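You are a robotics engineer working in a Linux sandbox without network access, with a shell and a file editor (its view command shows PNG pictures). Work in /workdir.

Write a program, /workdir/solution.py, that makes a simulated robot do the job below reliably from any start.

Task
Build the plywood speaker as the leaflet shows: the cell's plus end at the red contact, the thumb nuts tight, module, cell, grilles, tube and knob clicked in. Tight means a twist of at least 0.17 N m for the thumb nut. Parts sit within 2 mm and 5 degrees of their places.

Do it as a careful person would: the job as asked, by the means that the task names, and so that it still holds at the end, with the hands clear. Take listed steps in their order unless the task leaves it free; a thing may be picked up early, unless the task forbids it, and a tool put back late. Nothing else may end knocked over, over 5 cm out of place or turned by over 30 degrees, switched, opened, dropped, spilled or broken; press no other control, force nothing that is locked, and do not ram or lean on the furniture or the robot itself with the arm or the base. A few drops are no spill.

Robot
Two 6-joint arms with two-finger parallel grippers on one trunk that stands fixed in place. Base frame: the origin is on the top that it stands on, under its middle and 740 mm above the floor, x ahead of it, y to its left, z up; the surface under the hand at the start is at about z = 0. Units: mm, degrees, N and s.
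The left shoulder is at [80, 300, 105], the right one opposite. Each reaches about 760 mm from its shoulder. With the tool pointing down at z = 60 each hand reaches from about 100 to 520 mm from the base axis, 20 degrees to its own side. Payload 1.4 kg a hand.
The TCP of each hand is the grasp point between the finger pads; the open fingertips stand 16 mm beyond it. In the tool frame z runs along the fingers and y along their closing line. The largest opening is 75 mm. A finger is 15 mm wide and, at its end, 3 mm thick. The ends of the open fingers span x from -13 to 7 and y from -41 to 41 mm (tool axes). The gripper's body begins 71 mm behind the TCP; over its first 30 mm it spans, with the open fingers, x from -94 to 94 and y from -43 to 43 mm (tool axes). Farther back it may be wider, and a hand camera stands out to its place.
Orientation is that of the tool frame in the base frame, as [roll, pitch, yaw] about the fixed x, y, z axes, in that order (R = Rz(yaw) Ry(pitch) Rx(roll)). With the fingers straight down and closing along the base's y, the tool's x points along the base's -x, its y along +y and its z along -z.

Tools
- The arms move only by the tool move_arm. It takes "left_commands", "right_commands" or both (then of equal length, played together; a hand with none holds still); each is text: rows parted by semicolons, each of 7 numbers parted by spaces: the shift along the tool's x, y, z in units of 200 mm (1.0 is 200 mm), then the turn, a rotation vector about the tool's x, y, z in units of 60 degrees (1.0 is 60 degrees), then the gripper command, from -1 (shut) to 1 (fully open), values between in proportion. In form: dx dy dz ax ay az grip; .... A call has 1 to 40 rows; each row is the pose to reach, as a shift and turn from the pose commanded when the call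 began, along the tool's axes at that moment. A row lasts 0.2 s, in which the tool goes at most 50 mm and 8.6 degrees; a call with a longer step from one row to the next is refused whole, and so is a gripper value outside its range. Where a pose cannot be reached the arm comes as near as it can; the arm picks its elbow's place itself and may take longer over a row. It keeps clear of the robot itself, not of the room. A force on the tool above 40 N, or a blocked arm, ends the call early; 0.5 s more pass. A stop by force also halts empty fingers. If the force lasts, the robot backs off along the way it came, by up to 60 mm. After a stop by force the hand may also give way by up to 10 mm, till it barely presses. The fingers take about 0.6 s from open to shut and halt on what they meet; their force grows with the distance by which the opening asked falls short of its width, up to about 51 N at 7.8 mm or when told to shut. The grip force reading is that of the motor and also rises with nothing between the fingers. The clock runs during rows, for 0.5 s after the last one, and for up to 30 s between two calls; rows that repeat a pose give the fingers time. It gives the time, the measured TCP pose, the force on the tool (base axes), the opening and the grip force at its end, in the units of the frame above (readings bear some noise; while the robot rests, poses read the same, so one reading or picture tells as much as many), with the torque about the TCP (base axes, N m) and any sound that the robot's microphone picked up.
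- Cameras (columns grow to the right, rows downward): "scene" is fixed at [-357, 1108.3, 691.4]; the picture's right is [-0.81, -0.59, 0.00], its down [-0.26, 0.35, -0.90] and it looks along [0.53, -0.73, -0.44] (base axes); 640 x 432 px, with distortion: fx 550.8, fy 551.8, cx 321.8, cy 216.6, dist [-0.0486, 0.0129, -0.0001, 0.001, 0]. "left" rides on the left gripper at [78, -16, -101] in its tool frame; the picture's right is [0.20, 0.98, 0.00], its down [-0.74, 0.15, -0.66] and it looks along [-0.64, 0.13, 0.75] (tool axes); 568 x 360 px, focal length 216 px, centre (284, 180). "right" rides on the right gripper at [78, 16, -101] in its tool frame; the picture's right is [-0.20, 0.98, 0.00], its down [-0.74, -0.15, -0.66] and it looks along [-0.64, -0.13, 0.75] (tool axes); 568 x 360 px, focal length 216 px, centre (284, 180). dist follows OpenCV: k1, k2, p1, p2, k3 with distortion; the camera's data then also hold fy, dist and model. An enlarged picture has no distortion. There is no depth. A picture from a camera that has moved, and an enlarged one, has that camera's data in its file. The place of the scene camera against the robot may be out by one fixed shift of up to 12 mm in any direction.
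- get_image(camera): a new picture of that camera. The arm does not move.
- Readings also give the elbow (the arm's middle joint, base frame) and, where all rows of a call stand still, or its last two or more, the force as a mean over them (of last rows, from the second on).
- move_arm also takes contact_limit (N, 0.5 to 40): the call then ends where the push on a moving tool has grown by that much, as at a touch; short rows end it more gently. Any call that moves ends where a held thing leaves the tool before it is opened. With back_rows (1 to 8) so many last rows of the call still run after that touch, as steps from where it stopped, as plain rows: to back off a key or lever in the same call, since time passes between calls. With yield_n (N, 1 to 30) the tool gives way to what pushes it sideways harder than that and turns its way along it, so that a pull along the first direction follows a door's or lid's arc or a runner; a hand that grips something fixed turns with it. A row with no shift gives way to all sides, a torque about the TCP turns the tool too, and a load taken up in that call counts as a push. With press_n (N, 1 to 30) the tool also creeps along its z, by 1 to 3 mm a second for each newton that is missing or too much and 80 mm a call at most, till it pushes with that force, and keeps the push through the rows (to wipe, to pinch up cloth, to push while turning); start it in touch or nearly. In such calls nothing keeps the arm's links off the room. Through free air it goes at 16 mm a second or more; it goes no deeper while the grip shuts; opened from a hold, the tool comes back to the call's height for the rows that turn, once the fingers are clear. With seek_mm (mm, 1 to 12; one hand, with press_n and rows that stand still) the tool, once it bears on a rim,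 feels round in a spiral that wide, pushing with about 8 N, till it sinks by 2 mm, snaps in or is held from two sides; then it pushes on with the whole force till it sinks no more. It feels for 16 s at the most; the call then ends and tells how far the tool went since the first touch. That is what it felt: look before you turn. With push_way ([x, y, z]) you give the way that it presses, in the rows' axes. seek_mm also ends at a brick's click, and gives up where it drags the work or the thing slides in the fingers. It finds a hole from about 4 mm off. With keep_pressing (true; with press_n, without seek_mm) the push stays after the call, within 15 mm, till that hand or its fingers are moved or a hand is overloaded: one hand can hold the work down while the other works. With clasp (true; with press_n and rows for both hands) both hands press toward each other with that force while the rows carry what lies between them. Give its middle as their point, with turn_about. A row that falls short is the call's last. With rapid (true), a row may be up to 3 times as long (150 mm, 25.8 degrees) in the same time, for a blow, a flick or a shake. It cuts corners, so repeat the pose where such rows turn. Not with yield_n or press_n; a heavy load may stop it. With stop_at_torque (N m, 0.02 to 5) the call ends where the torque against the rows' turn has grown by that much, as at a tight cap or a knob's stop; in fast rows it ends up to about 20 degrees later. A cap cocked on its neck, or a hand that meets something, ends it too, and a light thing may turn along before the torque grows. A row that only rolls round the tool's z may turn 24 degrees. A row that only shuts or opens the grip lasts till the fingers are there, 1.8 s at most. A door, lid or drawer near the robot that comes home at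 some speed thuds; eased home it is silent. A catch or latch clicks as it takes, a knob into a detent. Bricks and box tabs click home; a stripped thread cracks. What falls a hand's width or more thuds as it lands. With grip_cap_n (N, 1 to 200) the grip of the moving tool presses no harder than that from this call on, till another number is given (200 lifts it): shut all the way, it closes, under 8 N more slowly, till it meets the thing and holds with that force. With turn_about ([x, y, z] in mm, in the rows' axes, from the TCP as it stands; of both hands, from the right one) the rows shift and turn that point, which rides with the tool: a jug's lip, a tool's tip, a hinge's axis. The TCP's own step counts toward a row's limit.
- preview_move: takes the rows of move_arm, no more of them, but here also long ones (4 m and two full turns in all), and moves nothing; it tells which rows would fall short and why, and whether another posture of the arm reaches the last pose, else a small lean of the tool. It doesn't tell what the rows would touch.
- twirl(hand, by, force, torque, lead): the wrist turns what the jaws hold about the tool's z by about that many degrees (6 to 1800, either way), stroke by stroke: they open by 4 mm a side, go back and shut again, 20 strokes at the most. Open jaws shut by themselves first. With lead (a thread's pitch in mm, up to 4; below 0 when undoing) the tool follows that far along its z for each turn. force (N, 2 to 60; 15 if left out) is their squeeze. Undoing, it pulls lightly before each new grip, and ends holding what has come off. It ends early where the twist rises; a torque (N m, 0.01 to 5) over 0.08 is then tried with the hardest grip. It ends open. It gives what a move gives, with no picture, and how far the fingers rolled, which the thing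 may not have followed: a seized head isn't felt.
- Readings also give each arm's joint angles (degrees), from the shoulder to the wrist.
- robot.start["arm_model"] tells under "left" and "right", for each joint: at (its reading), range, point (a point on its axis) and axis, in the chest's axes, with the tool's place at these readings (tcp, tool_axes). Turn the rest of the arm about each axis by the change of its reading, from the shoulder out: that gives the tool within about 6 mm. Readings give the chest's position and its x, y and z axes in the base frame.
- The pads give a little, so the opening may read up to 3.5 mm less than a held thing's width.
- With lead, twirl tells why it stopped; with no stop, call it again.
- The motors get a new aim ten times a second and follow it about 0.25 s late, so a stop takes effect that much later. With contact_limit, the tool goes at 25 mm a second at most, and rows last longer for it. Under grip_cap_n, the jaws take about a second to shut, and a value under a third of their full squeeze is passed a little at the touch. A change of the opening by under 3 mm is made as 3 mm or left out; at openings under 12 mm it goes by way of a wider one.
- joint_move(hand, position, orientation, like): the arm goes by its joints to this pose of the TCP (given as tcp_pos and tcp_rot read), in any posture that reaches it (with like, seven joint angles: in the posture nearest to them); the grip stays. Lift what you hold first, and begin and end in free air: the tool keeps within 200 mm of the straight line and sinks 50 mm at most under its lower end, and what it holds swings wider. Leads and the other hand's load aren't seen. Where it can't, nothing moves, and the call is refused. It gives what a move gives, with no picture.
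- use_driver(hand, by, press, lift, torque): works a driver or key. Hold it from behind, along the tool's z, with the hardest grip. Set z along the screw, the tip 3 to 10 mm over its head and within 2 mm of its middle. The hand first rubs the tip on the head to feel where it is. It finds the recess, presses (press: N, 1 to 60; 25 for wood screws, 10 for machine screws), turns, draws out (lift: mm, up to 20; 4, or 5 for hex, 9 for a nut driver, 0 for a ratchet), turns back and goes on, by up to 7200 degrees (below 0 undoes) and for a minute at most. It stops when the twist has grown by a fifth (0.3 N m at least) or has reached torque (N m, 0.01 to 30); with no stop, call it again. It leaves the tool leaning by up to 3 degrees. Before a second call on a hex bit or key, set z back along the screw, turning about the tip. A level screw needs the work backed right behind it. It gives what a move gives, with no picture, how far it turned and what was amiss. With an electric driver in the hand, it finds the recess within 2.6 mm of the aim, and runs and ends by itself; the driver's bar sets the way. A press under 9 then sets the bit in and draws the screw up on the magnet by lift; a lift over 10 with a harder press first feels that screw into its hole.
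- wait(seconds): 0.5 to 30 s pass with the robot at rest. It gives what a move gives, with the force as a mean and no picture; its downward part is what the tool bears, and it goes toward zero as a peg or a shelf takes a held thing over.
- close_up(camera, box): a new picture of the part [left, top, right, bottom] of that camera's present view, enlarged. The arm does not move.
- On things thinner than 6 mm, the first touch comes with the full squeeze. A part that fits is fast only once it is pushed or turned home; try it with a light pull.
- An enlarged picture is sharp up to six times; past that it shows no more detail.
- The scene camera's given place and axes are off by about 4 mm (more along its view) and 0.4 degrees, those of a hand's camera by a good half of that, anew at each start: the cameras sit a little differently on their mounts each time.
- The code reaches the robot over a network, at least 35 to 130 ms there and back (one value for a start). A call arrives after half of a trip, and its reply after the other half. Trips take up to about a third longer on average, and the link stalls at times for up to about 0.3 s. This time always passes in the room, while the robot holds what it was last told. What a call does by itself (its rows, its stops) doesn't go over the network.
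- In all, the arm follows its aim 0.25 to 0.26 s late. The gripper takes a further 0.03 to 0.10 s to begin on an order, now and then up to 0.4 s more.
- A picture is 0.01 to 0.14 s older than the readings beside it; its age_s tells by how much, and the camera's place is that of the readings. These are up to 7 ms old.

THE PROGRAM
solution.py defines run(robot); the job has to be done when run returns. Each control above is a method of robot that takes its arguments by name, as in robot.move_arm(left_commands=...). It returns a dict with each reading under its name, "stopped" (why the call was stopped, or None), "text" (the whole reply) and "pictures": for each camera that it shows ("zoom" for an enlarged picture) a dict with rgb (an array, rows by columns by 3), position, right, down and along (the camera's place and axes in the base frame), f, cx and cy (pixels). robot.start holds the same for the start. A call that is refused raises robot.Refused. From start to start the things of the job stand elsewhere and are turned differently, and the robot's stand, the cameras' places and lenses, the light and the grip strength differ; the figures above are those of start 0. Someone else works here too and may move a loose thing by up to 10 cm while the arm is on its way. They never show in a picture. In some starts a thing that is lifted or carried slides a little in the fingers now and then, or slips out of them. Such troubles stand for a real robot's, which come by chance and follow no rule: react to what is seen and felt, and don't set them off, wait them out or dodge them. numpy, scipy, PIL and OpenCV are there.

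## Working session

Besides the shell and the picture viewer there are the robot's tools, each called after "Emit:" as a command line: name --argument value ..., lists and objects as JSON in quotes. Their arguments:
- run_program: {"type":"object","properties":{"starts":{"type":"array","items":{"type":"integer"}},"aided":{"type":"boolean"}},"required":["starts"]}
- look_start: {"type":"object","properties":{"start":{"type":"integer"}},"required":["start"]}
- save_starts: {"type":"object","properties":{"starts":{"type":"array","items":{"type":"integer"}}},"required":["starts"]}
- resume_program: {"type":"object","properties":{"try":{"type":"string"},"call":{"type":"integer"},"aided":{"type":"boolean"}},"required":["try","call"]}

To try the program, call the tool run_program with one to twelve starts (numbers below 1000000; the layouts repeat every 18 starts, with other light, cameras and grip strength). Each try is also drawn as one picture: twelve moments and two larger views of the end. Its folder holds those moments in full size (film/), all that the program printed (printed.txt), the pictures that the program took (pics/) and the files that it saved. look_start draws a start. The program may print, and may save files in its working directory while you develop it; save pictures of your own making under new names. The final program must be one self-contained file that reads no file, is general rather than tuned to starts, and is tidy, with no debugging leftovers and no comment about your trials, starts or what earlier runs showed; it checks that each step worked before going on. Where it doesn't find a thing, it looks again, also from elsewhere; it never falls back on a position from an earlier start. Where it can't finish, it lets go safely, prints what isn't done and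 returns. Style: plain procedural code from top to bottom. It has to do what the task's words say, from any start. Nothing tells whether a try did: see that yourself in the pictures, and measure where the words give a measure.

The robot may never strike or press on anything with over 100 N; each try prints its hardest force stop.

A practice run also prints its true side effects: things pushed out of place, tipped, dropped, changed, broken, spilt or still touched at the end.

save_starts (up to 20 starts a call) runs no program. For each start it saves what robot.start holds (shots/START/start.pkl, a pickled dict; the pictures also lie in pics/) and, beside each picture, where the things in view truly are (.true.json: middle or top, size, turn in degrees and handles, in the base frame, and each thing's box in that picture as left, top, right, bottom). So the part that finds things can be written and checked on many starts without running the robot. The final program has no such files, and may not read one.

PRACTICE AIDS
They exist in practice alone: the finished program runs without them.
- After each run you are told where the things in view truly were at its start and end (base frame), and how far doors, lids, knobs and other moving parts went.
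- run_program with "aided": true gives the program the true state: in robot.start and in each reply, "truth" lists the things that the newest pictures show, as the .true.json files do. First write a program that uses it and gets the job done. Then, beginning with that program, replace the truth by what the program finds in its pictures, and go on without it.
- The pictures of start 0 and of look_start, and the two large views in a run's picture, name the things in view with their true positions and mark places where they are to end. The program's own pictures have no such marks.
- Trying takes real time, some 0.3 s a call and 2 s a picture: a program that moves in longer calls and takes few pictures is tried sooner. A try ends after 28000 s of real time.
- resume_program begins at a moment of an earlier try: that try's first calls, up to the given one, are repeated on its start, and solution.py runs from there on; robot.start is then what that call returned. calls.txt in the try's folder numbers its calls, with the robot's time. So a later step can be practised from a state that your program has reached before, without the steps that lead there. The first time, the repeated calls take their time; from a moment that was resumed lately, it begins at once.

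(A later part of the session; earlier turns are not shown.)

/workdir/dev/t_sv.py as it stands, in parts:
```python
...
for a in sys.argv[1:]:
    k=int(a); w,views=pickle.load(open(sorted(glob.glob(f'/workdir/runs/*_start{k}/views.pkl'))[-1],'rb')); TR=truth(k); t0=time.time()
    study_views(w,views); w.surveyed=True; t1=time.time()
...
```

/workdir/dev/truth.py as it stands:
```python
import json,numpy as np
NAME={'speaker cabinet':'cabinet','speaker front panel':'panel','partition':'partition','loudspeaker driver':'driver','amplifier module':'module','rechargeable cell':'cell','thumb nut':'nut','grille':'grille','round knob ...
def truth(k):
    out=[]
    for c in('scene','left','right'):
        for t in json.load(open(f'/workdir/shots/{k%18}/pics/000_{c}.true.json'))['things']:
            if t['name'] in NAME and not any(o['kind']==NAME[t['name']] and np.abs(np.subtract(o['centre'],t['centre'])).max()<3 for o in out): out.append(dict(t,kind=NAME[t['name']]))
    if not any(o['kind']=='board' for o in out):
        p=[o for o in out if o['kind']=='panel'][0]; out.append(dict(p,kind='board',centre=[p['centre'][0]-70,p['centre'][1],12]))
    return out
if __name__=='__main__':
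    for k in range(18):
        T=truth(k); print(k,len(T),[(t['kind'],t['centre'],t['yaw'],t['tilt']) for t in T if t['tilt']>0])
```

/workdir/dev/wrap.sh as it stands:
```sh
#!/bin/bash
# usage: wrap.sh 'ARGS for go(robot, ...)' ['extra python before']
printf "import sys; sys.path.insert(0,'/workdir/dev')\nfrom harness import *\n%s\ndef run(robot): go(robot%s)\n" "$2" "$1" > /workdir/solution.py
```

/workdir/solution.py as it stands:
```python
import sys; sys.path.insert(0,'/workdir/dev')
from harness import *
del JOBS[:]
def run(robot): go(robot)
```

```bash
cd /workdir
cd dev; export OMP_NUM_THREADS=1; sed -i 's/TR=truth(k);/TR=truth(k%18);/' t_sv.py; python3 t_sv.py 104; cd ..; dev/wrap.sh '' "N['mute']=1"; cat solution.py; df -h /workdir | tail -1
```

```text
104 14+119s  cab 1/0 pan 0/0 mod 1:1.0| cel 2:0.9| tub 0:0.5| nut 1:1.2 1:1.1 1:0.9 1:0.8 (563:-0.2| par 1:1.2 1:0.8| dri 0:1.2 1:0.3 (495:-0.0| gri 0:1.3 0:1.2| kno 0:0.6|
import sys; sys.path.insert(0,'/workdir/dev')
from harness import *
N['mute']=1
def run(robot): go(robot)
/dev/vda        252G   15G   67G  18% /
```

Emit:
run_program --starts '[104,90,115,116,124,99,101,102]'

```text
start 104: the program ran to its end; ended at 1788 s after 1215 calls; force stops 1, the hardest at 44 N; side effects: none; picture: runs/049_start104/film.png
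truly, at the start (base frame, mm): speaker cabinet middle [226.0, -13.0, 49.0], turned 56.0 degrees; speaker front panel middle [410.0, -27.0, 24.0], turned -90.0 degrees; partition middle [340.0, 173.0, 34.0], turned -90.0 degrees; loudspeaker driver middle [448.0, 173.0, 28.0], turned -90.0 degrees; partition middle [340.0, 233.0, 34.0], turned -90.0 degrees; loudspeaker driver middle [493.0, 308.0, 28.0], turned 171.0 degrees; amplifier module middle [230.0, 178.0, 39.0], turned -90.0 degrees; rechargeable cell middle [209.0, 320.0, 20.0], turned -7.0 degrees; thumb nut middle [225.0, -227.0, 19.0], turned -90.0 degrees; thumb nut middle [269.0, -190.0, 19.0], turned -10.0 degrees; thumb nut middle [225.0, -282.0, 19.0], turned -90.0 degrees; thumb nut middle [280.0, -282.0, 19.0], turned -90.0 degrees; grille middle [440.0, -232.0, 16.0], turned -90.0 degrees; grille middle [440.0, -322.0, 16.0], turned -90.0 degrees; bass tube middle [350.0, -232.0, 26.0], turned -90.0 degrees; round knob middle [350.0, -302.0, 19.0], turned -90.0 degrees
truly, at the end (base frame, mm): speaker cabinet middle [243.0, 7.0, 49.0], turned -90.0 degrees; speaker front panel middle [242.0, 7.0, 73.0], turned -90.0 degrees; loudspeaker driver middle [242.0, -76.0, 65.0], turned 69.0 degrees; loudspeaker driver middle [242.0, 91.0, 65.0], turned -130.0 degrees; amplifier module middle [219.0, 7.0, 69.0], turned -90.0 degrees; rechargeable cell middle [265.0, 7.0, 36.0], turned -89.0 degrees; thumb nut middle [282.0, 130.0, 83.0], turned -13.0 degrees; thumb nut middle [202.0, 130.0, 83.0], turned -49.0 degrees; thumb nut middle [203.0, -116.0, 83.0], turned -81.0 degrees; thumb nut middle [283.0, -116.0, 83.0], turned -110.0 degrees; grille middle [243.0, -77.0, 81.0], turned -111.0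 degrees; grille middle [242.0, 91.0, 81.0], turned 89.0 degrees; bass tube middle [264.0, 7.0, 69.0], turned -151.0 degrees; round knob middle [219.0, 7.0, 86.0], turned 79.0 degrees; teal t-shirt middle [294.0, 487.0, 36.0], its own corners (two of the hem, then the upper outer ends) [[239.0, 442.0, 1.0], [276.0, 558.0, 1.0], [217.0, 487.0, 4.0], [318.0, 407.0, 1.0]], the middle of its top edge [253.0, 407.0, 22.0], 14% lying open; banana plug middle [154.0, 598.0, 6.0], turned 180.0 degrees

start 90: the program ran to its end; ended at 1795 s after 1259 calls; force stops 0; side effects: none; picture: runs/049_start90/film.png
truly, at the start (base frame, mm): speaker cabinet middle [260.0, 123.0, 49.0], turned -90.0 degrees; speaker front panel middle [410.0, 123.0, 24.0], turned -90.0 degrees; partition middle [340.0, 323.0, 34.0], turned -90.0 degrees; loudspeaker driver middle [448.0, 323.0, 28.0], turned -90.0 degrees; partition middle [340.0, 383.0, 34.0], turned -90.0 degrees; loudspeaker driver middle [466.0, 523.0, 21.0], turned 174.0 degrees; amplifier module middle [230.0, 328.0, 39.0], turned -90.0 degrees; rechargeable cell middle [230.0, 418.0, 22.0], turned -90.0 degrees; thumb nut middle [241.0, -44.0, 19.0], turned -23.0 degrees; thumb nut middle [305.0, -82.0, 19.0], turned -63.0 degrees; thumb nut middle [242.0, -172.0, 19.0], turned -127.0 degrees; thumb nut middle [306.0, -183.0, 19.0], turned -146.0 degrees; grille middle [464.0, -64.0, 16.0], turned -161.0 degrees; grille middle [492.0, -192.0, 16.0], turned 109.0 degrees; bass tube middle [350.0, -82.0, 26.0], turned -90.0 degrees; round knob middle [360.0, -160.0, 19.0], turned 16.0 degrees
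truly, at the end (base frame, mm): speaker cabinet middle [243.0, 85.0, 49.0], turned -90.0 degrees; speaker front panel middle [243.0, 85.0, 73.0], turned -90.0 degrees; loudspeaker driver middle [243.0, 1.0, 65.0], turned 31.0 degrees; loudspeaker driver middle [243.0, 168.0, 65.0], turned 39.0 degrees; thumb nut middle [282.0, 208.0, 83.0], turned 83.0 degrees; thumb nut middle [202.0, 208.0, 83.0], turned -110.0 degrees; thumb nut middle [203.0, -38.0, 83.0], turned 132.0 degrees; thumb nut middle [283.0, -38.0, 83.0], turned -87.0 degrees; grille middle [243.0, 1.0, 81.0], turned -119.0 degrees; grille middle [242.0, 169.0, 81.0], turned 170.0 degrees; bass tube middle [265.0, 85.0, 69.0], turned -89.0 degrees; round knob middle [219.0, 85.0, 86.0], turned 47.0 degrees; folded grey t-shirt middle [364.0, -441.0, 29.0], turned -89.0 degrees; folded grey t-shirt middle [381.0, -436.0, 9.0], turned -91.0 degrees; banana plug middle [154.0, -502.0, 6.0], turned 0.0 degrees; banana plug middle [116.0, -502.0, 6.0], turned 0.0 degrees

start 115: the program ran to its end; ended at 1177 s after 830 calls; force stops 0; side effects: none; picture: runs/049_start115/film.png
truly, at the start (base frame, mm): speaker cabinet middle [223.0, -5.0, 49.0], turned 100.0 degrees; speaker front panel middle [410.0, -27.0, 24.0], turned -90.0 degrees; partition middle [340.0, 173.0, 34.0], turned -90.0 degrees; loudspeaker driver middle [448.0, 173.0, 28.0], turned -90.0 degrees; partition middle [340.0, 233.0, 34.0], turned -90.0 degrees; loudspeaker driver middle [421.0, 291.0, 28.0], turned 51.0 degrees; amplifier module middle [230.0, 178.0, 39.0], turned -90.0 degrees; rechargeable cell middle [192.0, 262.0, 20.0], turned -64.0 degrees; thumb nut middle [216.0, -218.0,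 19.0], turned -56.0 degrees; thumb nut middle [296.0, -213.0, 19.0], turned -60.0 degrees; thumb nut middle [212.0, -344.0, 19.0], turned 84.0 degrees; thumb nut middle [248.0, -298.0, 19.0], turned -40.0 degrees; grille middle [440.0, -232.0, 16.0], turned -90.0 degrees; grille middle [507.0, -333.0, 14.0], turned -144.0 degrees; bass tube middle [350.0, -232.0, 26.0], turned -90.0 degrees; round knob middle [350.0, -302.0, 19.0], turned -90.0 degrees
truly, at the end (base frame, mm): speaker cabinet middle [239.0, 5.0, 49.0], turned -90.0 degrees; speaker front panel middle [239.0, 5.0, 74.0], turned -90.0 degrees; loudspeaker driver middle [448.0, 173.0, 28.0], turned -90.0 degrees; partition middle [239.0, 49.0, 48.0], turned -90.0 degrees; loudspeaker driver middle [421.0, 291.0, 28.0], turned 51.0 degrees; amplifier module middle [215.0, 5.0, 69.0], turned -90.0 degrees; rechargeable cell middle [261.0, 5.0, 36.0], turned -90.0 degrees; thumb nut middle [198.0, 128.0, 83.0], turned -103.0 degrees; thumb nut middle [278.0, 128.0, 83.0], turned 135.0 degrees; thumb nut middle [212.0, -344.0, 19.0], turned 84.0 degrees; thumb nut middle [200.0, -118.0, 84.0], turned 121.0 degrees; grille middle [440.0, -232.0, 16.0], turned -90.0 degrees; grille middle [510.0, -333.0, 13.0], turned -145.0 degrees; bass tube middle [351.0, -233.0, 26.0], turned -88.0 degrees; round knob middle [350.0, -302.0, 19.0], turned -90.0 degrees; teal t-shirt middle [294.0, 487.0, 36.0], its own corners (two of the hem, then the upper outer ends) [[239.0, 442.0, 1.0], [276.0, 558.0, 1.0], [217.0, 487.0, 4.0], [318.0, 407.0, 1.0]], the middle of its top edge [253.0, 407.0, 22.0], 14% lying open

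start 116: the program ran to its end; ended at 1645 s after 1161 calls; force stops 0; side effects: none; picture: runs/049_start116/film.png
truly, at the start (base frame, mm): speaker cabinet middle [241.0, 41.0, 49.0], turned 89.0 degrees; speaker front panel middle [360.0, 23.0, 24.0], turned -90.0 degrees; partition middle [290.0, 223.0, 34.0], turned -90.0 degrees; loudspeaker driver middle [398.0, 223.0, 28.0], turned -90.0 degrees; partition middle [290.0, 283.0, 34.0], turned -90.0 degrees; loudspeaker driver middle [398.0, 308.0, 28.0], turned -90.0 degrees; amplifier module middle [180.0, 228.0, 39.0], turned -90.0 degrees; rechargeable cell middle [188.0, 280.0, 20.0], turned 9.0 degrees; thumb nut middle [164.0, -138.0, 19.0], turned -113.0 degrees; thumb nut middle [257.0, -179.0, 19.0], turned 111.0 degrees; thumb nut middle [175.0, -232.0, 19.0], turned -90.0 degrees; thumb nut middle [230.0, -232.0, 19.0], turned -90.0 degrees; grille middle [427.0, -193.0, 16.0], turned 173.0 degrees; grille middle [453.0, -285.0, 15.0], turned -89.0 degrees; bass tube middle [300.0, -182.0, 26.0], turned -90.0 degrees; round knob middle [294.0, -277.0, 19.0], turned -19.0 degrees
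truly, at the end (base frame, mm): speaker cabinet middle [198.0, 36.0, 49.0], turned -92.0 degrees; speaker front panel middle [198.0, 36.0, 73.0], turned -92.0 degrees; loudspeaker driver middle [196.0, -48.0, 65.0], turned -41.0 degrees; loudspeaker driver middle [200.0, 119.0, 65.0], turned -141.0 degrees; amplifier module middle [174.0, 37.0, 69.0], turned -92.0 degrees; rechargeable cell middle [220.0, 35.0, 36.0], turned -92.0 degrees; thumb nut middle [162.0, 160.0, 83.0], turned -31.0 degrees; thumb nut middle [241.0, 158.0, 83.0], turned -88.0 degrees; thumb nut middle [154.0, -86.0, 83.0], turned -35.0 degrees; thumb nut middle [234.0, -88.0, 83.0], turned -138.0 degrees; grille middle [196.0, -48.0, 81.0], turned 172.0 degrees; grille middle [201.0, 120.0, 81.0], turned 100.0 degrees; bass tube middle [220.0, 35.0, 69.0], turned -161.0 degrees; round knob middle [174.0, 37.0, 86.0], turned 160.0 degrees; teal t-shirt middle [244.0, 537.0, 36.0], its own corners (two of the hem, then the upper outer ends) [[189.0, 492.0, 1.0], [226.0, 608.0, 1.0], [167.0, 537.0, 4.0], [268.0, 457.0, 1.0]], the middle of its top edge [203.0, 457.0, 22.0], 14% lying open; folded grey t-shirt middle [314.0, -541.0, 29.0], turned -89.0 degrees

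start 124: the program ran to its end; ended at 1695 s after 1093 calls; force stops 0; side effects: none; picture: runs/049_start124/film.png
truly, at the start (base frame, mm): speaker cabinet middle [203.0, -45.0, 44.0], turned 131.0 degrees; speaker front panel middle [410.0, -27.0, 24.0], turned -90.0 degrees; partition middle [340.0, 173.0, 34.0], turned -90.0 degrees; loudspeaker driver middle [448.0, 173.0, 28.0], turned -90.0 degrees; partition middle [340.0, 233.0, 34.0], turned -90.0 degrees; loudspeaker driver middle [494.0, 316.0, 28.0], turned -171.0 degrees; amplifier module middle [230.0, 178.0, 39.0], turned -90.0 degrees; rechargeable cell middle [230.0, 268.0, 22.0], turned -90.0 degrees; thumb nut middle [225.0, -227.0, 19.0], turned -90.0 degrees; thumb nut middle [280.0, -227.0, 19.0], turned -90.0 degrees; thumb nut middle [198.0, -264.0, 19.0], turned -75.0 degrees; thumb nut middle [311.0, -337.0, 19.0], turned -133.0 degrees; grille middle [480.0, -218.0, 16.0], turned 96.0 degrees; grille middle [440.0, -322.0, 16.0], turned -90.0 degrees; bass tube middle [350.0, -232.0, 26.0], turned -90.0 degrees; round knob middle [345.0, -285.0, 19.0], turned -10.0 degrees
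truly, at the end (base frame, mm): speaker cabinet middle [242.0, 5.0, 49.0], turned -90.0 degrees; speaker front panel middle [242.0, 6.0, 73.0], turned -90.0 degrees; partition middle [242.0, -38.0, 48.0], turned 90.0 degrees; loudspeaker driver middle [242.0, -78.0, 65.0], turned -180.0 degrees; loudspeaker driver middle [242.0, 89.0, 65.0], turned -121.0 degrees; rechargeable cell middle [264.0, 5.0, 36.0], turned -90.0 degrees; thumb nut middle [202.0, 128.0, 83.0], turned -168.0 degrees; thumb nut middle [282.0, 128.0, 83.0], turned -9.0 degrees; thumb nut middle [203.0, -118.0, 83.0], turned -32.0 degrees; thumb nut middle [283.0, -118.0, 83.0], turned -148.0 degrees; grille middle [243.0, -78.0, 81.0], turned 106.0 degrees; grille middle [242.0, 90.0, 81.0], turned 80.0 degrees; bass tube middle [264.0, 6.0, 69.0], turned -150.0 degrees; round knob middle [218.0, 5.0, 86.0], turned -51.0 degrees; teal t-shirt middle [294.0, 487.0, 36.0], its own corners (two of the hem, then the upper outer ends) [[239.0, 442.0, 1.0], [276.0, 558.0, 1.0], [217.0, 487.0, 4.0], [318.0, 407.0, 1.0]], the middle of its top edge [253.0, 407.0, 22.0], 14% lying open; folded grey t-shirt middle [364.0, -591.0, 29.0], turned -89.0 degrees

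start 99: the program ran to its end; ended at 1820 s after 1199 calls; force stops 0; side effects: none; picture: runs/049_start99/film.png
truly, at the start (base frame, mm): speaker cabinet middle [260.0, 73.0, 49.0], turned -90.0 degrees; speaker front panel middle [410.0, 73.0, 24.0], turned -90.0 degrees; partition middle [340.0, 273.0, 34.0], turned -90.0 degrees; loudspeaker driver middle [448.0, 273.0, 28.0], turned -90.0 degrees; partition middle [340.0, 333.0, 34.0], turned -90.0 degrees; loudspeaker driver middle [465.0, 430.0, 28.0], turned 70.0 degrees; amplifier module middle [230.0, 278.0, 39.0], turned -90.0 degrees; rechargeable cell middle [243.0, 372.0, 21.0], turned -121.0 degrees; thumb nut middle [221.0, -91.0, 19.0], turned 65.0 degrees; thumb nut middle [286.0, -88.0, 19.0], turned -74.0 degrees; thumb nut middle [237.0, -247.0, 19.0], turned -29.0 degrees; thumb nut middle [305.0, -199.0, 19.0], turned -173.0 degrees; grille middle [440.0, -132.0, 16.0], turned -90.0 degrees; grille middle [486.0, -254.0, 16.0], turned -31.0 degrees; bass tube middle [375.0, -178.0, 26.0], turned -64.0 degrees; round knob middle [378.0, -236.0, 19.0], turned 70.0 degrees
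truly, at the end (base frame, mm): speaker cabinet middle [240.0, 83.0, 49.0], turned -90.0 degrees; speaker front panel middle [239.0, 84.0, 73.0], turned -90.0 degrees; loudspeaker driver middle [239.0, 1.0, 65.0], turned 21.0 degrees; loudspeaker driver middle [240.0, 168.0, 65.0], turned -89.0 degrees; amplifier module middle [216.0, 84.0, 69.0], turned -90.0 degrees; thumb nut middle [201.0, 207.0, 83.0], turned 55.0 degrees; thumb nut middle [281.0, 206.0, 83.0], turned -32.0 degrees; thumb nut middle [279.0, -40.0, 83.0], turned -179.0 degrees; thumb nut middle [199.0, -39.0, 83.0], turned -174.0 degrees; grille middle [239.0, 0.0, 81.0], turned 131.0 degrees; grille middle [240.0, 168.0, 81.0], turned 169.0 degrees; bass tube middle [261.0, 84.0, 69.0], turned -20.0 degrees; round knob middle [216.0, 84.0, 86.0], turned 11.0 degrees; folded grey t-shirt middle [364.0, -491.0, 29.0], turned -89.0 degrees; folded grey t-shirt middle [381.0, -486.0, 9.0], turned -91.0 degrees; teal t-shirt middle [294.0, 587.0, 36.0], its own corners (two of the hem, then the upper outer ends) [[239.0, 542.0, 1.0], [276.0, 658.0, 1.0], [217.0, 587.0, 4.0], [318.0, 507.0, 1.0]], the middle of its top edge [253.0, 507.0, 22.0], 14% lying open

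start 101: the program ran to its end; ended at 1627 s after 1182 calls; force stops 0; side effects: none; picture: runs/049_start101/film.png
truly, at the start (base frame, mm): speaker cabinet middle [201.0, -20.0, 49.0], turned -121.0 degrees; speaker front panel middle [410.0, -27.0, 24.0], turned -90.0 degrees; partition middle [340.0, 173.0, 34.0], turned -90.0 degrees; loudspeaker driver middle [448.0, 173.0, 28.0], turned -90.0 degrees; partition middle [340.0, 233.0, 34.0], turned -90.0 degrees; loudspeaker driver middle [421.0, 290.0, 28.0], turned 149.0 degrees; amplifier module middle [230.0, 178.0, 39.0], turned -90.0 degrees; rechargeable cell middle [248.0, 265.0, 21.0], turned -52.0 degrees; thumb nut middle [225.0, -227.0, 19.0], turned -90.0 degrees; thumb nut middle [265.0, -203.0, 19.0], turned 159.0 degrees; thumb nut middle [225.0, -282.0, 19.0], turned -90.0 degrees; thumb nut middle [289.0, -333.0, 19.0], turned -141.0 degrees; grille middle [460.0, -234.0, 16.0], turned -23.0 degrees; grille middle [491.0, -327.0, 16.0], turned -156.0 degrees; bass tube middle [350.0, -232.0, 26.0], turned -90.0 degrees; round knob middle [372.0, -314.0, 19.0], turned 51.0 degrees
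truly, at the end (base frame, mm): speaker cabinet middle [246.0, 8.0, 49.0], turned -89.0 degrees; speaker front panel middle [247.0, 8.0, 73.0], turned -89.0 degrees; loudspeaker driver middle [249.0, -75.0, 65.0], turned -28.0 degrees; loudspeaker driver middle [245.0, 92.0, 65.0], turned 150.0 degrees; amplifier module middle [222.0, 8.0, 69.0], turned -89.0 degrees; rechargeable cell middle [268.0, 9.0, 36.0], turned -89.0 degrees; thumb nut middle [284.0, 132.0, 83.0], turned 6.0 degrees; thumb nut middle [204.0, 131.0, 83.0], turned -172.0 degrees; thumb nut middle [209.0, -115.0, 83.0], turned -68.0 degrees; thumb nut middle [289.0, -114.0, 83.0], turned -174.0 degrees; grille middle [248.0, -76.0, 81.0], turned 39.0 degrees; grille middle [245.0, 92.0, 81.0], turned -40.0 degrees; bass tube middle [269.0, 8.0, 69.0], turned -149.0 degrees; round knob middle [222.0, 8.0, 86.0], turned 3.0 degrees; teal t-shirt middle [294.0, 487.0, 36.0], its own corners (two of the hem, then the upper outer ends) [[239.0, 442.0, 1.0], [276.0, 558.0, 1.0], [217.0, 487.0, 4.0], [318.0, 407.0, 1.0]], the middle of its top edge [253.0, 407.0, 22.0], 14% lying open; folded grey t-shirt middle [364.0, -591.0, 29.0], turned -89.0 degrees

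start 102: the program ran to its end; ended at 1919 s after 1238 calls; force stops 0; side effects: none; picture: runs/049_start102/film.png
truly, at the start (base frame, mm): speaker cabinet middle [198.0, 36.0, 44.0], turned -129.0 degrees; speaker front panel middle [410.0, 23.0, 24.0], turned -90.0 degrees; partition middle [340.0, 223.0, 34.0], turned -90.0 degrees; loudspeaker driver middle [448.0, 223.0, 28.0], turned -90.0 degrees; partition middle [340.0, 283.0, 34.0], turned -90.0 degrees; loudspeaker driver middle [540.0, 371.0, 20.0], turned 71.0 degrees; amplifier module middle [230.0, 228.0, 39.0], turned -90.0 degrees; rechargeable cell middle [231.0, 357.0, 20.0], turned 0.0 degrees; thumb nut middle [198.0, -167.0, 19.0], turned -20.0 degrees; thumb nut middle [316.0, -141.0, 19.0], turned 105.0 degrees; thumb nut middle [191.0, -217.0, 19.0], turned -16.0 degrees; thumb nut middle [280.0, -232.0, 19.0], turned -90.0 degrees; grille middle [440.0, -182.0, 16.0], turned -90.0 degrees; grille middle [467.0, -270.0, 16.0], turned -3.0 degrees; bass tube middle [350.0, -182.0, 26.0], turned -90.0 degrees; round knob middle [350.0, -252.0, 19.0], turned -90.0 degrees
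truly, at the end (base frame, mm): speaker cabinet middle [241.0, 19.0, 49.0], turned -90.0 degrees; speaker front panel middle [240.0, 19.0, 73.0], turned -90.0 degrees; loudspeaker driver middle [240.0, -64.0, 65.0], turned 39.0 degrees; loudspeaker driver middle [241.0, 103.0, 65.0], turned 118.0 degrees; amplifier module middle [217.0, 19.0, 69.0], turned -90.0 degrees; rechargeable cell middle [263.0, 19.0, 36.0], turned -91.0 degrees; thumb nut middle [281.0, 142.0, 83.0], turned -148.0 degrees; thumb nut middle [201.0, 142.0, 83.0], turned 97.0 degrees; thumb nut middle [200.0, -104.0, 83.0], turned 4.0 degrees; thumb nut middle [280.0, -104.0, 83.0], turned -150.0 degrees; grille middle [240.0, -65.0, 81.0], turned -100.0 degrees; grille middle [240.0, 103.0, 81.0], turned -159.0 degrees; bass tube middle [262.0, 19.0, 69.0], turned -160.0 degrees; round knob middle [217.0, 19.0, 86.0], turned -141.0 degrees; teal t-shirt middle [294.0, 537.0, 36.0], its own corners (two of the hem, then the upper outer ends) [[239.0, 492.0, 1.0], [276.0, 608.0, 1.0], [217.0, 537.0, 4.0], [318.0, 457.0, 1.0]], the middle of its top edge [253.0, 457.0, 22.0], 14% lying open; folded grey t-shirt middle [364.0, -541.0, 29.0], turned -89.0 degrees
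```

```bash
cd /workdir; cp -r src dev/src_049; for s in 104 90 115 116 124 99 101 102; do echo "== $s"; grep "PRINT\|END" runs/049_start$s/log.txt | cut -c1-150 | head -30; done
```

```text
== 104
[1215] END t=1788 wall 5713 cpu 251
== 90
[458] PRINT trouble: the nut is not where it was
[1259] END t=1795 wall 5271 cpu 293
== 115
[661] PRINT trouble: the nut is not where it was
[768] PRINT trouble: the fingers missed the nut
[778] PRINT trouble: no hand reaches the nut
[785] PRINT trouble: no hand reaches the nut
[792] PRINT trouble: no hand reaches the nut
[799] PRINT trouble: no hand reaches the nut
[806] PRINT trouble: no hand reaches the nut
[813] PRINT trouble: no hand reaches the nut
[820] PRINT trouble: no hand reaches the nut
[827] PRINT trouble: no hand reaches the nut
[827] PRINT Stopped: too many troubles. Not done: nut, nut, driver, driver, grille, grille, knob, tube
[830] END t=1177 wall 3351 cpu 237
== 116
[1161] END t=1645 wall 5067 cpu 236
== 124
[1093] END t=1695 wall 5589 cpu 237
== 99
[1199] END t=1820 wall 6304 cpu 248
== 101
[1182] END t=1627 wall 5272 cpu 243
== 102
[1022] PRINT trouble: the driver is not where it was
[1238] END t=1919 wall 6062 cpu 292
```

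```bash
cd /workdir; cat src/s85_nuts.py src/s80_fit_in.py
```

```text
# ---------------------------------------------------------------- screwing the nuts down

PITCH, TIGHT, HOLD = 0.8, 0.17, 18


def turned(axis, T, angle):
    """Tool pose T turned clockwise, as seen from above, about the z axis of a pose."""
    return axis @ pose(rz(-angle)) @ inv(axis) @ T


def turn_margin(arm, T):
    q = joints_for(arm, T)
    return min(room(q) - 1.5, 105 - abs(q[5]), own_gap(arm.hand, q, hand_points(40)) - 8)


def free_turn(arm, axis, T, way):
    """How far the tool can turn from pose T about the axis, clockwise (1) or back (-1)."""
    angle, before = 0, turn_margin(arm, T)
    while angle < 220:
        margin = turn_margin(arm, turned(axis, T, way * (angle + 5)))
        if margin < min(before, 0):
            break
        angle, before = angle + 5, margin
    return angle


def sweep(w, hand, axis, T, angle, pace, drop=0.0, force=0.0, **options):
    """Turn the tool from pose T about the axis, following a thread down by drop and bearing on it."""
    arm = w.arms[hand]
    path = [joints_for(arm, shift(z=-drop * part) @ turned(axis, T, angle * part)) for part in eased(int(abs(angle) / pace) + 3)]
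    return follow(w, hand, path, pressing(arm, force), **options)


def nut_axis(w, nut):
    return pose(w.marks["cabinet"].pose[:3, :3], pose_of(w, nut)[:3, 3])


def turning_grips(w, hand, nut):
    """Tool poses, in the nut's frame, that lie in about the longest stroke that the hand can make."""
    arm, axis, strokes = w.arms[hand], nut_axis(w, nut), []
    for yaw in range(0, 360, 30):
        T = tool(axis[:3, 3] + [0, 0, 5], yaw)
        if turn_margin(arm, T) > 0:
            strokes.append((free_turn(arm, axis, T, 1) + free_turn(arm, axis, T, -1), inv(pose_of(w, nut)) @ T))
    if not strokes:
        raise Trouble("the hand cannot turn the nut")
    longest = max(angle for angle, _ in strokes)
    return np.array([T for angle, T in strokes if angle > longest - 15])


def hold_down(w, hand, end):
    """Bear with shut fingers on one end of the speaker, so that it cannot turn with a nut."""
    arm, cabinet = w.arms[hand], w.marks["cabinet"]
    poses = [cabinet.pose @ tool((120 * end, 0, 21), yaw) for yaw in (90, 270, 75, 105, 255, 285)]
    _, T = best_pose(arm, obstacles(w, [cabinet]), np.array(poses), 0, 15)
    if T is None:
        raise Trouble("the hand cannot hold the speaker down")
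    relation, arm.grip = inv(cabinet.pose) @ T, -1.0
    reach(w, hand, raised(arm, joints_for(arm, T), 25))
    if "cabinet" not in look(w, hand):
        raise Gone(cabinet)
    straight(w, hand, shift(z=3) @ cabinet.pose @ relation)
    settle(w, hand, shift(z=3) @ cabinet.pose @ relation, 1.5, (0, 0, 16), (0.3, 0.3, 0.1))
    dip(w, hand, 5)
    push(w, hand, HOLD)
    arm.bearing = True


def keep_holding(w, hand):
    if w.reading[hand + "_ft_force"][2] < HOLD / 3:
        resync(w, hand)
        push(w, hand, HOLD)


def regrip(w, hand, nut, way=1):
    """Open the fingers, wind them up for a stroke this way, and grip the nut again where it is seen."""
    arm = w.arms[hand]
    open_to(w, hand, 42)
    if not arm.sure:
        resync(w, hand)
    axis, T = nut_axis(w, nut), true_tool(arm)
    sweep(w, hand, axis, T, -way * free_turn(arm, axis, T, -way), 20, rapid=True)
    loosen(w, "cabinet", [1, 1, 0, 0, 0, 0.5])
    sight_in_seat(w, hand, nut, 1.5)
    T = tool(pose_of(w, nut)[:3, 3] + [0, 0, 5], heading(-true_tool(arm)[:3, 0]))
    settle(w, hand, T, 0.7, (0, 0, 10), (0.3, 0.3, 0.02))
    open_to(w, hand, 0)
    if abs(arm.gap - 20.7) > 2.5:
        raise Trouble("the fingers missed the nut")


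def stroke(w, hand, nut, way, pace=7.5, **options):
    """Turn the gripped nut as far as the arm can. Returns whether the twist rose."""
    arm = w.arms[hand]
    axis, T = nut_axis(w, nut), true_tool(arm)
    angle = way * free_turn(arm, axis, T, way)
    return bool(sweep(w, hand, axis, T, angle, pace, angle * PITCH / 360, 2, rapid=pace > 8, **options))


def twist_on(w, hand):
    """The clockwise twist that the hand holds (N m): the lower of the reading and of what the wrist's lag shows."""
    arm = w.arms[hand]
    lag = SIDE[hand] * (arm.q - arm.aim)[5] - DRAG[0, 5]
    return min(w.reading[hand + "_moment"][2], math.degrees(lag * STIFFNESS[5]) / 1000)


def tighten(w, hand, nut):
    """Turn the gripped nut on in small steps, till it holds well over the twist asked. Returns the twist reached."""
    arm = w.arms[hand]
    axis, T, twists = nut_axis(w, nut), true_tool(arm), [0.0] * 3
    for angle in range(8, min(free_turn(arm, axis, T, 1), 160), 8):
        step = joints_for(arm, turned(axis, T, angle)) - arm.q
        send(w, hand, [at_rest(arm, arm.q) + led_by(arm, step) + pressing(arm, 3)] * 3)
        twists.append(twist_on(w, hand))
        if np.mean(twists[-3:]) > 1.85 * TIGHT or min(twists[-2:]) > 2.2 * TIGHT or angle > 40 and max(twists) < 0.1:
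            break
    relax(w, hand)
    return np.mean(sorted(twists)[-2:])


def screw_down(w, task):
    """Turn the nut that sits on its stud down and tight with the nearer hand, while the other holds the speaker."""
    nut = task.thing
    hand = "left" if pose_of(w, nut)[1, 3] > w.marks["cabinet"].pose[1, 3] else "right"
    hold_down(w, OTHER[hand], -np.sign(task.seat[0, 3]))
    _, T = hover_over(w, nut, turning_grips(w, hand, nut), 38, hands=[hand])
    straight(w, hand, T)
    heights, stiff = [], False
    for _ in range(30):
        regrip(w, hand, nut)
        keep_holding(w, OTHER[hand])
        heights.append(misfit(w, nut, task.seat, (0, 0, 0))[2])
        if stiff and tighten(w, hand, nut) > 1.6 * TIGHT:
            if min(heights[-3:]) < 2.5:
                clear_hands(w)
                return
            regrip(w, hand, nut, -1)
            stroke(w, hand, nut, -1)
            raise Trouble("the nut jams before it is down")
        far = min(heights) > 1.8 and not stiff
        stiff = stroke(w, hand, nut, 1, 17 if far else 7.5, stop_at_torque=0.25 if far else 0.15)
    raise Trouble("the nut does not get tight")
# ---------------------------------------------------------------- fitting a part into the cabinet

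def job(kind, seat, entry, proud, foot, levers, tolerance=0.45, press=None):
    """A part's seat in the cabinet's frame, the heights over it at which the part first meets anything and at
    which it rests till it is pressed, the point that leads the way, how turns weigh against shifts, and for a
    part that clicks the height over its origin and the opening at which fingertips can press on it."""
    return SimpleNamespace(kind=kind, seat=seat, entry=entry, proud=proud, foot=np.array(foot, float), levers=levers,
                           tolerance=tolerance, clear=4.5 if kind == "panel" else 2.5, press=press, thing=None, clicks=0)


def list_jobs():
    """The parts in the leaflet's order."""
    jobs = [job("cell", pose(ry(90), (0, 22, -35)), 16, 6.5, (0, 0, 0), (0.1, 0.4, 0.3), 0.5, press=(9.1, 0)),
            job("module", shift(0, -24, -20.4), 5, 2, (0, -10, 0), (0.2, 0.3, 0.35), 0.4, press=(12, 7.5))]
    jobs += [job("partition", shift(x, 0, 0), 45.7, 0, (0, 0, -46), (0.6, 0.3, 0.5), 0.35) for x in (44, -44)]
    jobs += [job("panel", shift(0, 0, 5), 15, 0, (0, 0, -5), (0.5, 0.8, 2.0), 0.6)]
    jobs += [job("nut", shift(123 * a, 40 * b, 20), 10, 5.5, (0, 0, -15), (0.3, 0.3, 0.02)) for a, b in CORNERS]
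    jobs += [job("driver", shift(x, 0, 11), 28, 0, (0, 0, -20), (0.4, 0.4, 0.02), 0.8) for x in (84, -84)]
    jobs += [job("grille", shift(x, 0, 15), 6, 2, (0, 0, -10), (0.5, 0.5, 0.02), press=(0, 53)) for x in (84, -84)]
    return jobs + [job("knob", shift(0, -24, 23.3), 12, 2, (0, 0, -16), (0.3, 0.3, 0.02), press=(0, 0)),
                   job("tube", shift(0, 22, 12), 23, 2, (0, 0, -30), (0.3, 0.3, 0.02), press=(0, 21.5))]


def misfit(w, thing, seat, foot):
    """How far the thing's leading point is from where it is in the seat, in the cabinet's axes."""
    return apply(inv(w.marks["cabinet"].pose) @ pose_of(w, thing), foot) - apply(seat, foot)


def watch(w, thing, seat):
    """See the cabinet and the held thing together."""
    hand, cabinet = thing.frame, w.marks["cabinet"]
    seen = "cabinet" in look(w, hand)
    points = np.vstack([corners_of(thing, pose_of(w, thing)), corners_of(thing, cabinet.pose @ seat)])
    pic = zoom_on(w, hand, points, 14, 3.5)
    if not (track(w, pic, "cabinet") or seen or thing.kind == "panel"):
        raise Gone(cabinet)
    measure_held(w, hand, pic)


def tool_for(w, thing, seat, height):
    """The tool's pose when the held thing is so high over its seat."""
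    return w.marks["cabinet"].pose @ shift(z=height) @ seat @ inv(thing.pose)


def approach(w, thing, task, seat):
    """Bring the held thing over its seat; the panel, which hides the cabinet, comes in from the side."""
    hand, arm = thing.frame, w.arms[thing.frame]
    if thing.kind != "panel":
        reach(w, hand, raised(arm, joints_for(arm, tool_for(w, thing, seat, task.entry + 4)), 8))
        watch(w, thing, seat)
        return
    reach(w, hand, joints_for(arm, tool_for(w, thing, shift(y=55) @ seat, 34)))
    for aside, height in ((55, 32), (26, 28)):
        straight(w, hand, tool_for(w, thing, shift(y=aside) @ seat, height))
        if "cabinet" not in look(w, hand):
            raise Gone(w.marks["cabinet"])
        watch(w, thing, seat)
    straight(w, hand, tool_for(w, thing, seat, 25))


def line_up(w, thing, task, seat):
    """Hold the thing where a short swing of the shoulder takes it into its opening, correcting by sight."""
    hand, arm = thing.frame, w.arms[thing.frame]
    swing = np.eye(6)[1] * task.clear / jacobian(hand, arm.q)[2, 1]
    foot = apply(thing.pose, task.foot)
    for n in range(5):
        goal = true_tool(arm, joints_for(arm, tool_for(w, thing, seat, task.entry)) + swing)
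        if n and norm((apply(goal, foot) - apply(true_tool(arm), foot)) * [1, 1, 0.4]) < task.tolerance:
            return
        settle(w, hand, goal, task.tolerance, foot, task.levers)
        watch(w, thing, seat)


def led_by(arm, step):
    """A step of the joints with the lead that their friction asks for."""
    return step + np.clip(step / 0.3, -1, 1) * arm.drag.mean(0)


def sink(w, hand, T, force):
    """Lead the tool down to pose T, and lean on it with this force."""
    arm = w.arms[hand]
    step = joints_for(arm, T) - arm.q
    lead = led_by(arm, step) - step + pressing(arm, force)
    parts = np.linspace(0, 1, int(norm(T[:3, 3] - true_tool(arm)[:3, 3]) / 4) + 3)[1:]
    send(w, hand, [at_rest(arm, arm.q) + step * part + lead * min(2 * part, 1) for part in [*parts, 1]])


def shake(w, hand, size, force):
    """Bearing down lightly, move the tool a little to and fro, so that the thing finds its opening."""
    arm, aims = w.arms[hand], []
    middle, J = at_rest(arm, arm.q) + pressing(arm, force), jacobian(hand, arm.q)
    for way in ([1, 0, 0, 0, 0, 0], [0, 1, 0, 0, 0, 0], [0.7, 0.7, 0, 0, 0, 0.4], [0.7, -0.7, 0, 0, 0, -0.4]):
        step = led_by(arm, np.linalg.solve(J, np.multiply(way, size)))
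        aims += [middle + step * part for part in (0.8, 1, -0.8, -1)]
    send(w, hand, aims + [middle] * 2)


def push(w, hand, force):
    """Press straight down, the force rising smoothly."""
    arm = w.arms[hand]
    start, end = arm.aim, at_rest(arm, arm.q) + pressing(arm, force)
    return send(w, hand, [start + (end - start) * part for part in (0.25, 0.5, 0.75, 1, 1)])


def clicked(w, task):
    return task.press is not None and w.clicks > task.clicks


def lower_in(w, thing, task, seat):
    """Lead the lined-up thing down till it bears on its seat, shaking it where it catches."""
    hand, shakes = thing.frame, 0
    dip(w, hand, task.clear + 2.5)
    for _ in range(14):
        height = misfit(w, thing, seat, task.foot)[2]
        if height < task.proud + 0.5:
            break
        step = min(height + 1, 4 if height > task.entry - 7 else 14)
        sink(w, hand, tool_for(w, thing, seat, height - step), 1.5)
        reached = misfit(w, thing, seat, task.foot)[2]
        if reached > max(height - 0.5 * step, task.proud + 0.5):
            if shakes == 2:
                break
            shakes += 1
            shake(w, hand, 0.2 + 0.5 * shakes, 3)
    relax(w, hand)
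    if clicked(w, task):
        return True
    watch(w, thing, seat)
    return misfit(w, thing, seat, task.foot)[2] < task.proud + min(0.4 * (task.entry - task.proud), 4)


def held_fast(w, hand):
    """Try the held thing with a light pull; where it does not come, the hand goes back."""
    arm = w.arms[hand]
    if not arm.sure:
        resync(w, hand)
    before = true_tool(arm)
    straight(w, hand, shift(z=7) @ before)
    if true_tool(arm)[2, 3] - before[2, 3] > 3.2:
        return False
    straight(w, hand, before)
    loosen(w, "cabinet", [2, 2, 0.3, 0.2, 0.2, 1.5])
    return True


def feel_depth(w, thing, task, seat):
    """A small thing that bears higher than it can lies further along the line of sight than it seems."""
    arm, excess = w.arms[thing.frame], misfit(w, thing, seat, task.foot)[2] - task.entry
    if thing.kind in ROUND and 1.5 < excess < 8:
        ray = thing.pose[:3, 3] - arm.mount[:3, 3]
        thing.pose = thing.anchor = shift(*ray * excess / -(true_tool(arm)[2, :3] @ ray)) @ thing.pose


def lead_in(w, thing, task, seat):
    """Lead the held thing into its seat; where it catches, draw it back and try a little to the side."""
    hand = thing.frame
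    approach(w, thing, task, seat)
    for n, (x, y) in enumerate(((0, 0), (0, 0), (0.7, 0), (-0.7, 0), (0, 0.7), (0, -0.7))):
        line_up(w, thing, task, shift(x, y) @ seat)
        if lower_in(w, thing, task, seat):
            return
        feel_depth(w, thing, task, seat)
        if n and task.press and misfit(w, thing, seat, task.foot)[2] < task.proud + 4.5:
            push_home(w, hand, task, 24)
        if clicked(w, task) or held_fast(w, hand):
            return
        straight(w, hand, tool_for(w, thing, seat, task.entry + task.clear + 2))
        watch(w, thing, seat)
    thing.shunned.append(w.arms[hand].q)
    if thing.kind in ROUND:
        put_aside(w, thing)
    raise Trouble(f"the {thing.kind} does not go into its place")


def push_home(w, hand, task, most=54):
    """Push harder and harder till the part clicks; one without a click only needs a light push."""
    for force in (6, 12, 18, 24, 30, 35, 39, 54) if task.press else (6, 12):
        if clicked(w, task) or force > most or push(w, hand, force):
            break
    push(w, hand, 2)


def sight_in_seat(w, hand, thing, doubt):
    """Measure a part that has been put in; it counts as gone only when looks from elsewhere miss it too."""
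    if sight(w, hand, thing, doubt) or sight(w, hand, thing, 5):
        thing.misses = 0
        return
    thing.shunned.append(w.arms[hand].q)
    thing.misses += 1
    raise Gone(thing) if thing.misses > 2 else Trouble(f"the {thing.kind} is not seen in its place")


def hover_over(w, thing, poses, gap, hands=tuple(SIDE)):
    """Bring a hand over the best of these tool poses, given in the thing's frame, and see the thing from there."""
    solids = obstacles(w, [thing])
    ways = [(*best_pose(w.arms[hand], solids, pose_of(w, thing) @ poses, gap, 3, thing.shunned), hand) for hand in hands]
    _, T, hand = min(ways, key=lambda way: way[0])
    if T is None:
        raise Trouble(f"no hand reaches the {thing.kind}")
    arm, relation = w.arms[hand], inv(pose_of(w, thing)) @ T
    arm.grip = max(gap, 38) / 37.5 - 1
    reach(w, hand, raised(arm, joints_for(arm, T), 32))
    sight_in_seat(w, hand, thing, 2.5)
    return hand, pose_of(w, thing) @ relation


def press_on(w, task):
    """Press a part that lies in its seat with the fingertips."""
    thing, (top, gap) = task.thing, task.press or (0, 0)
    T, along = pose_of(w, thing), heading(w.marks["cabinet"].pose[:3, 0])
    yaws = {"cell": (0, 90, 180, 270), "module": (0, 90, 180, 270), "partition": (0, 180)}.get(thing.kind, range(0, 360, 15))
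    poses = [inv(T) @ tool(T[:3, 3] + [0, 0, top + 16], along + yaw) @ shift(-1.3) for yaw in yaws]
    hand, T = hover_over(w, thing, np.array(poses), gap)
    open_to(w, hand, gap)
    straight(w, hand, shift(z=3) @ T)
    settle(w, hand, shift(z=3) @ T, 0.6, (0, 0, 16), (0.3, 0.3, 0.1))
    dip(w, hand, 5)
    push_home(w, hand, task)
    thing.shunned.append(w.arms[hand].q)
    rise(w, hand, 32)
    open_to(w, hand, max(gap, 38))
    sight(w, hand, thing, 2)


def close_cabinet(w):
    """With its panel on, the cabinet is known by another shape, and what lies inside is out of sight."""
    w.marks.pop("panel").done = True
    w.marks["cabinet"].kind = "speaker"
    w.things = [thing for thing in w.things if not thing.done]
```

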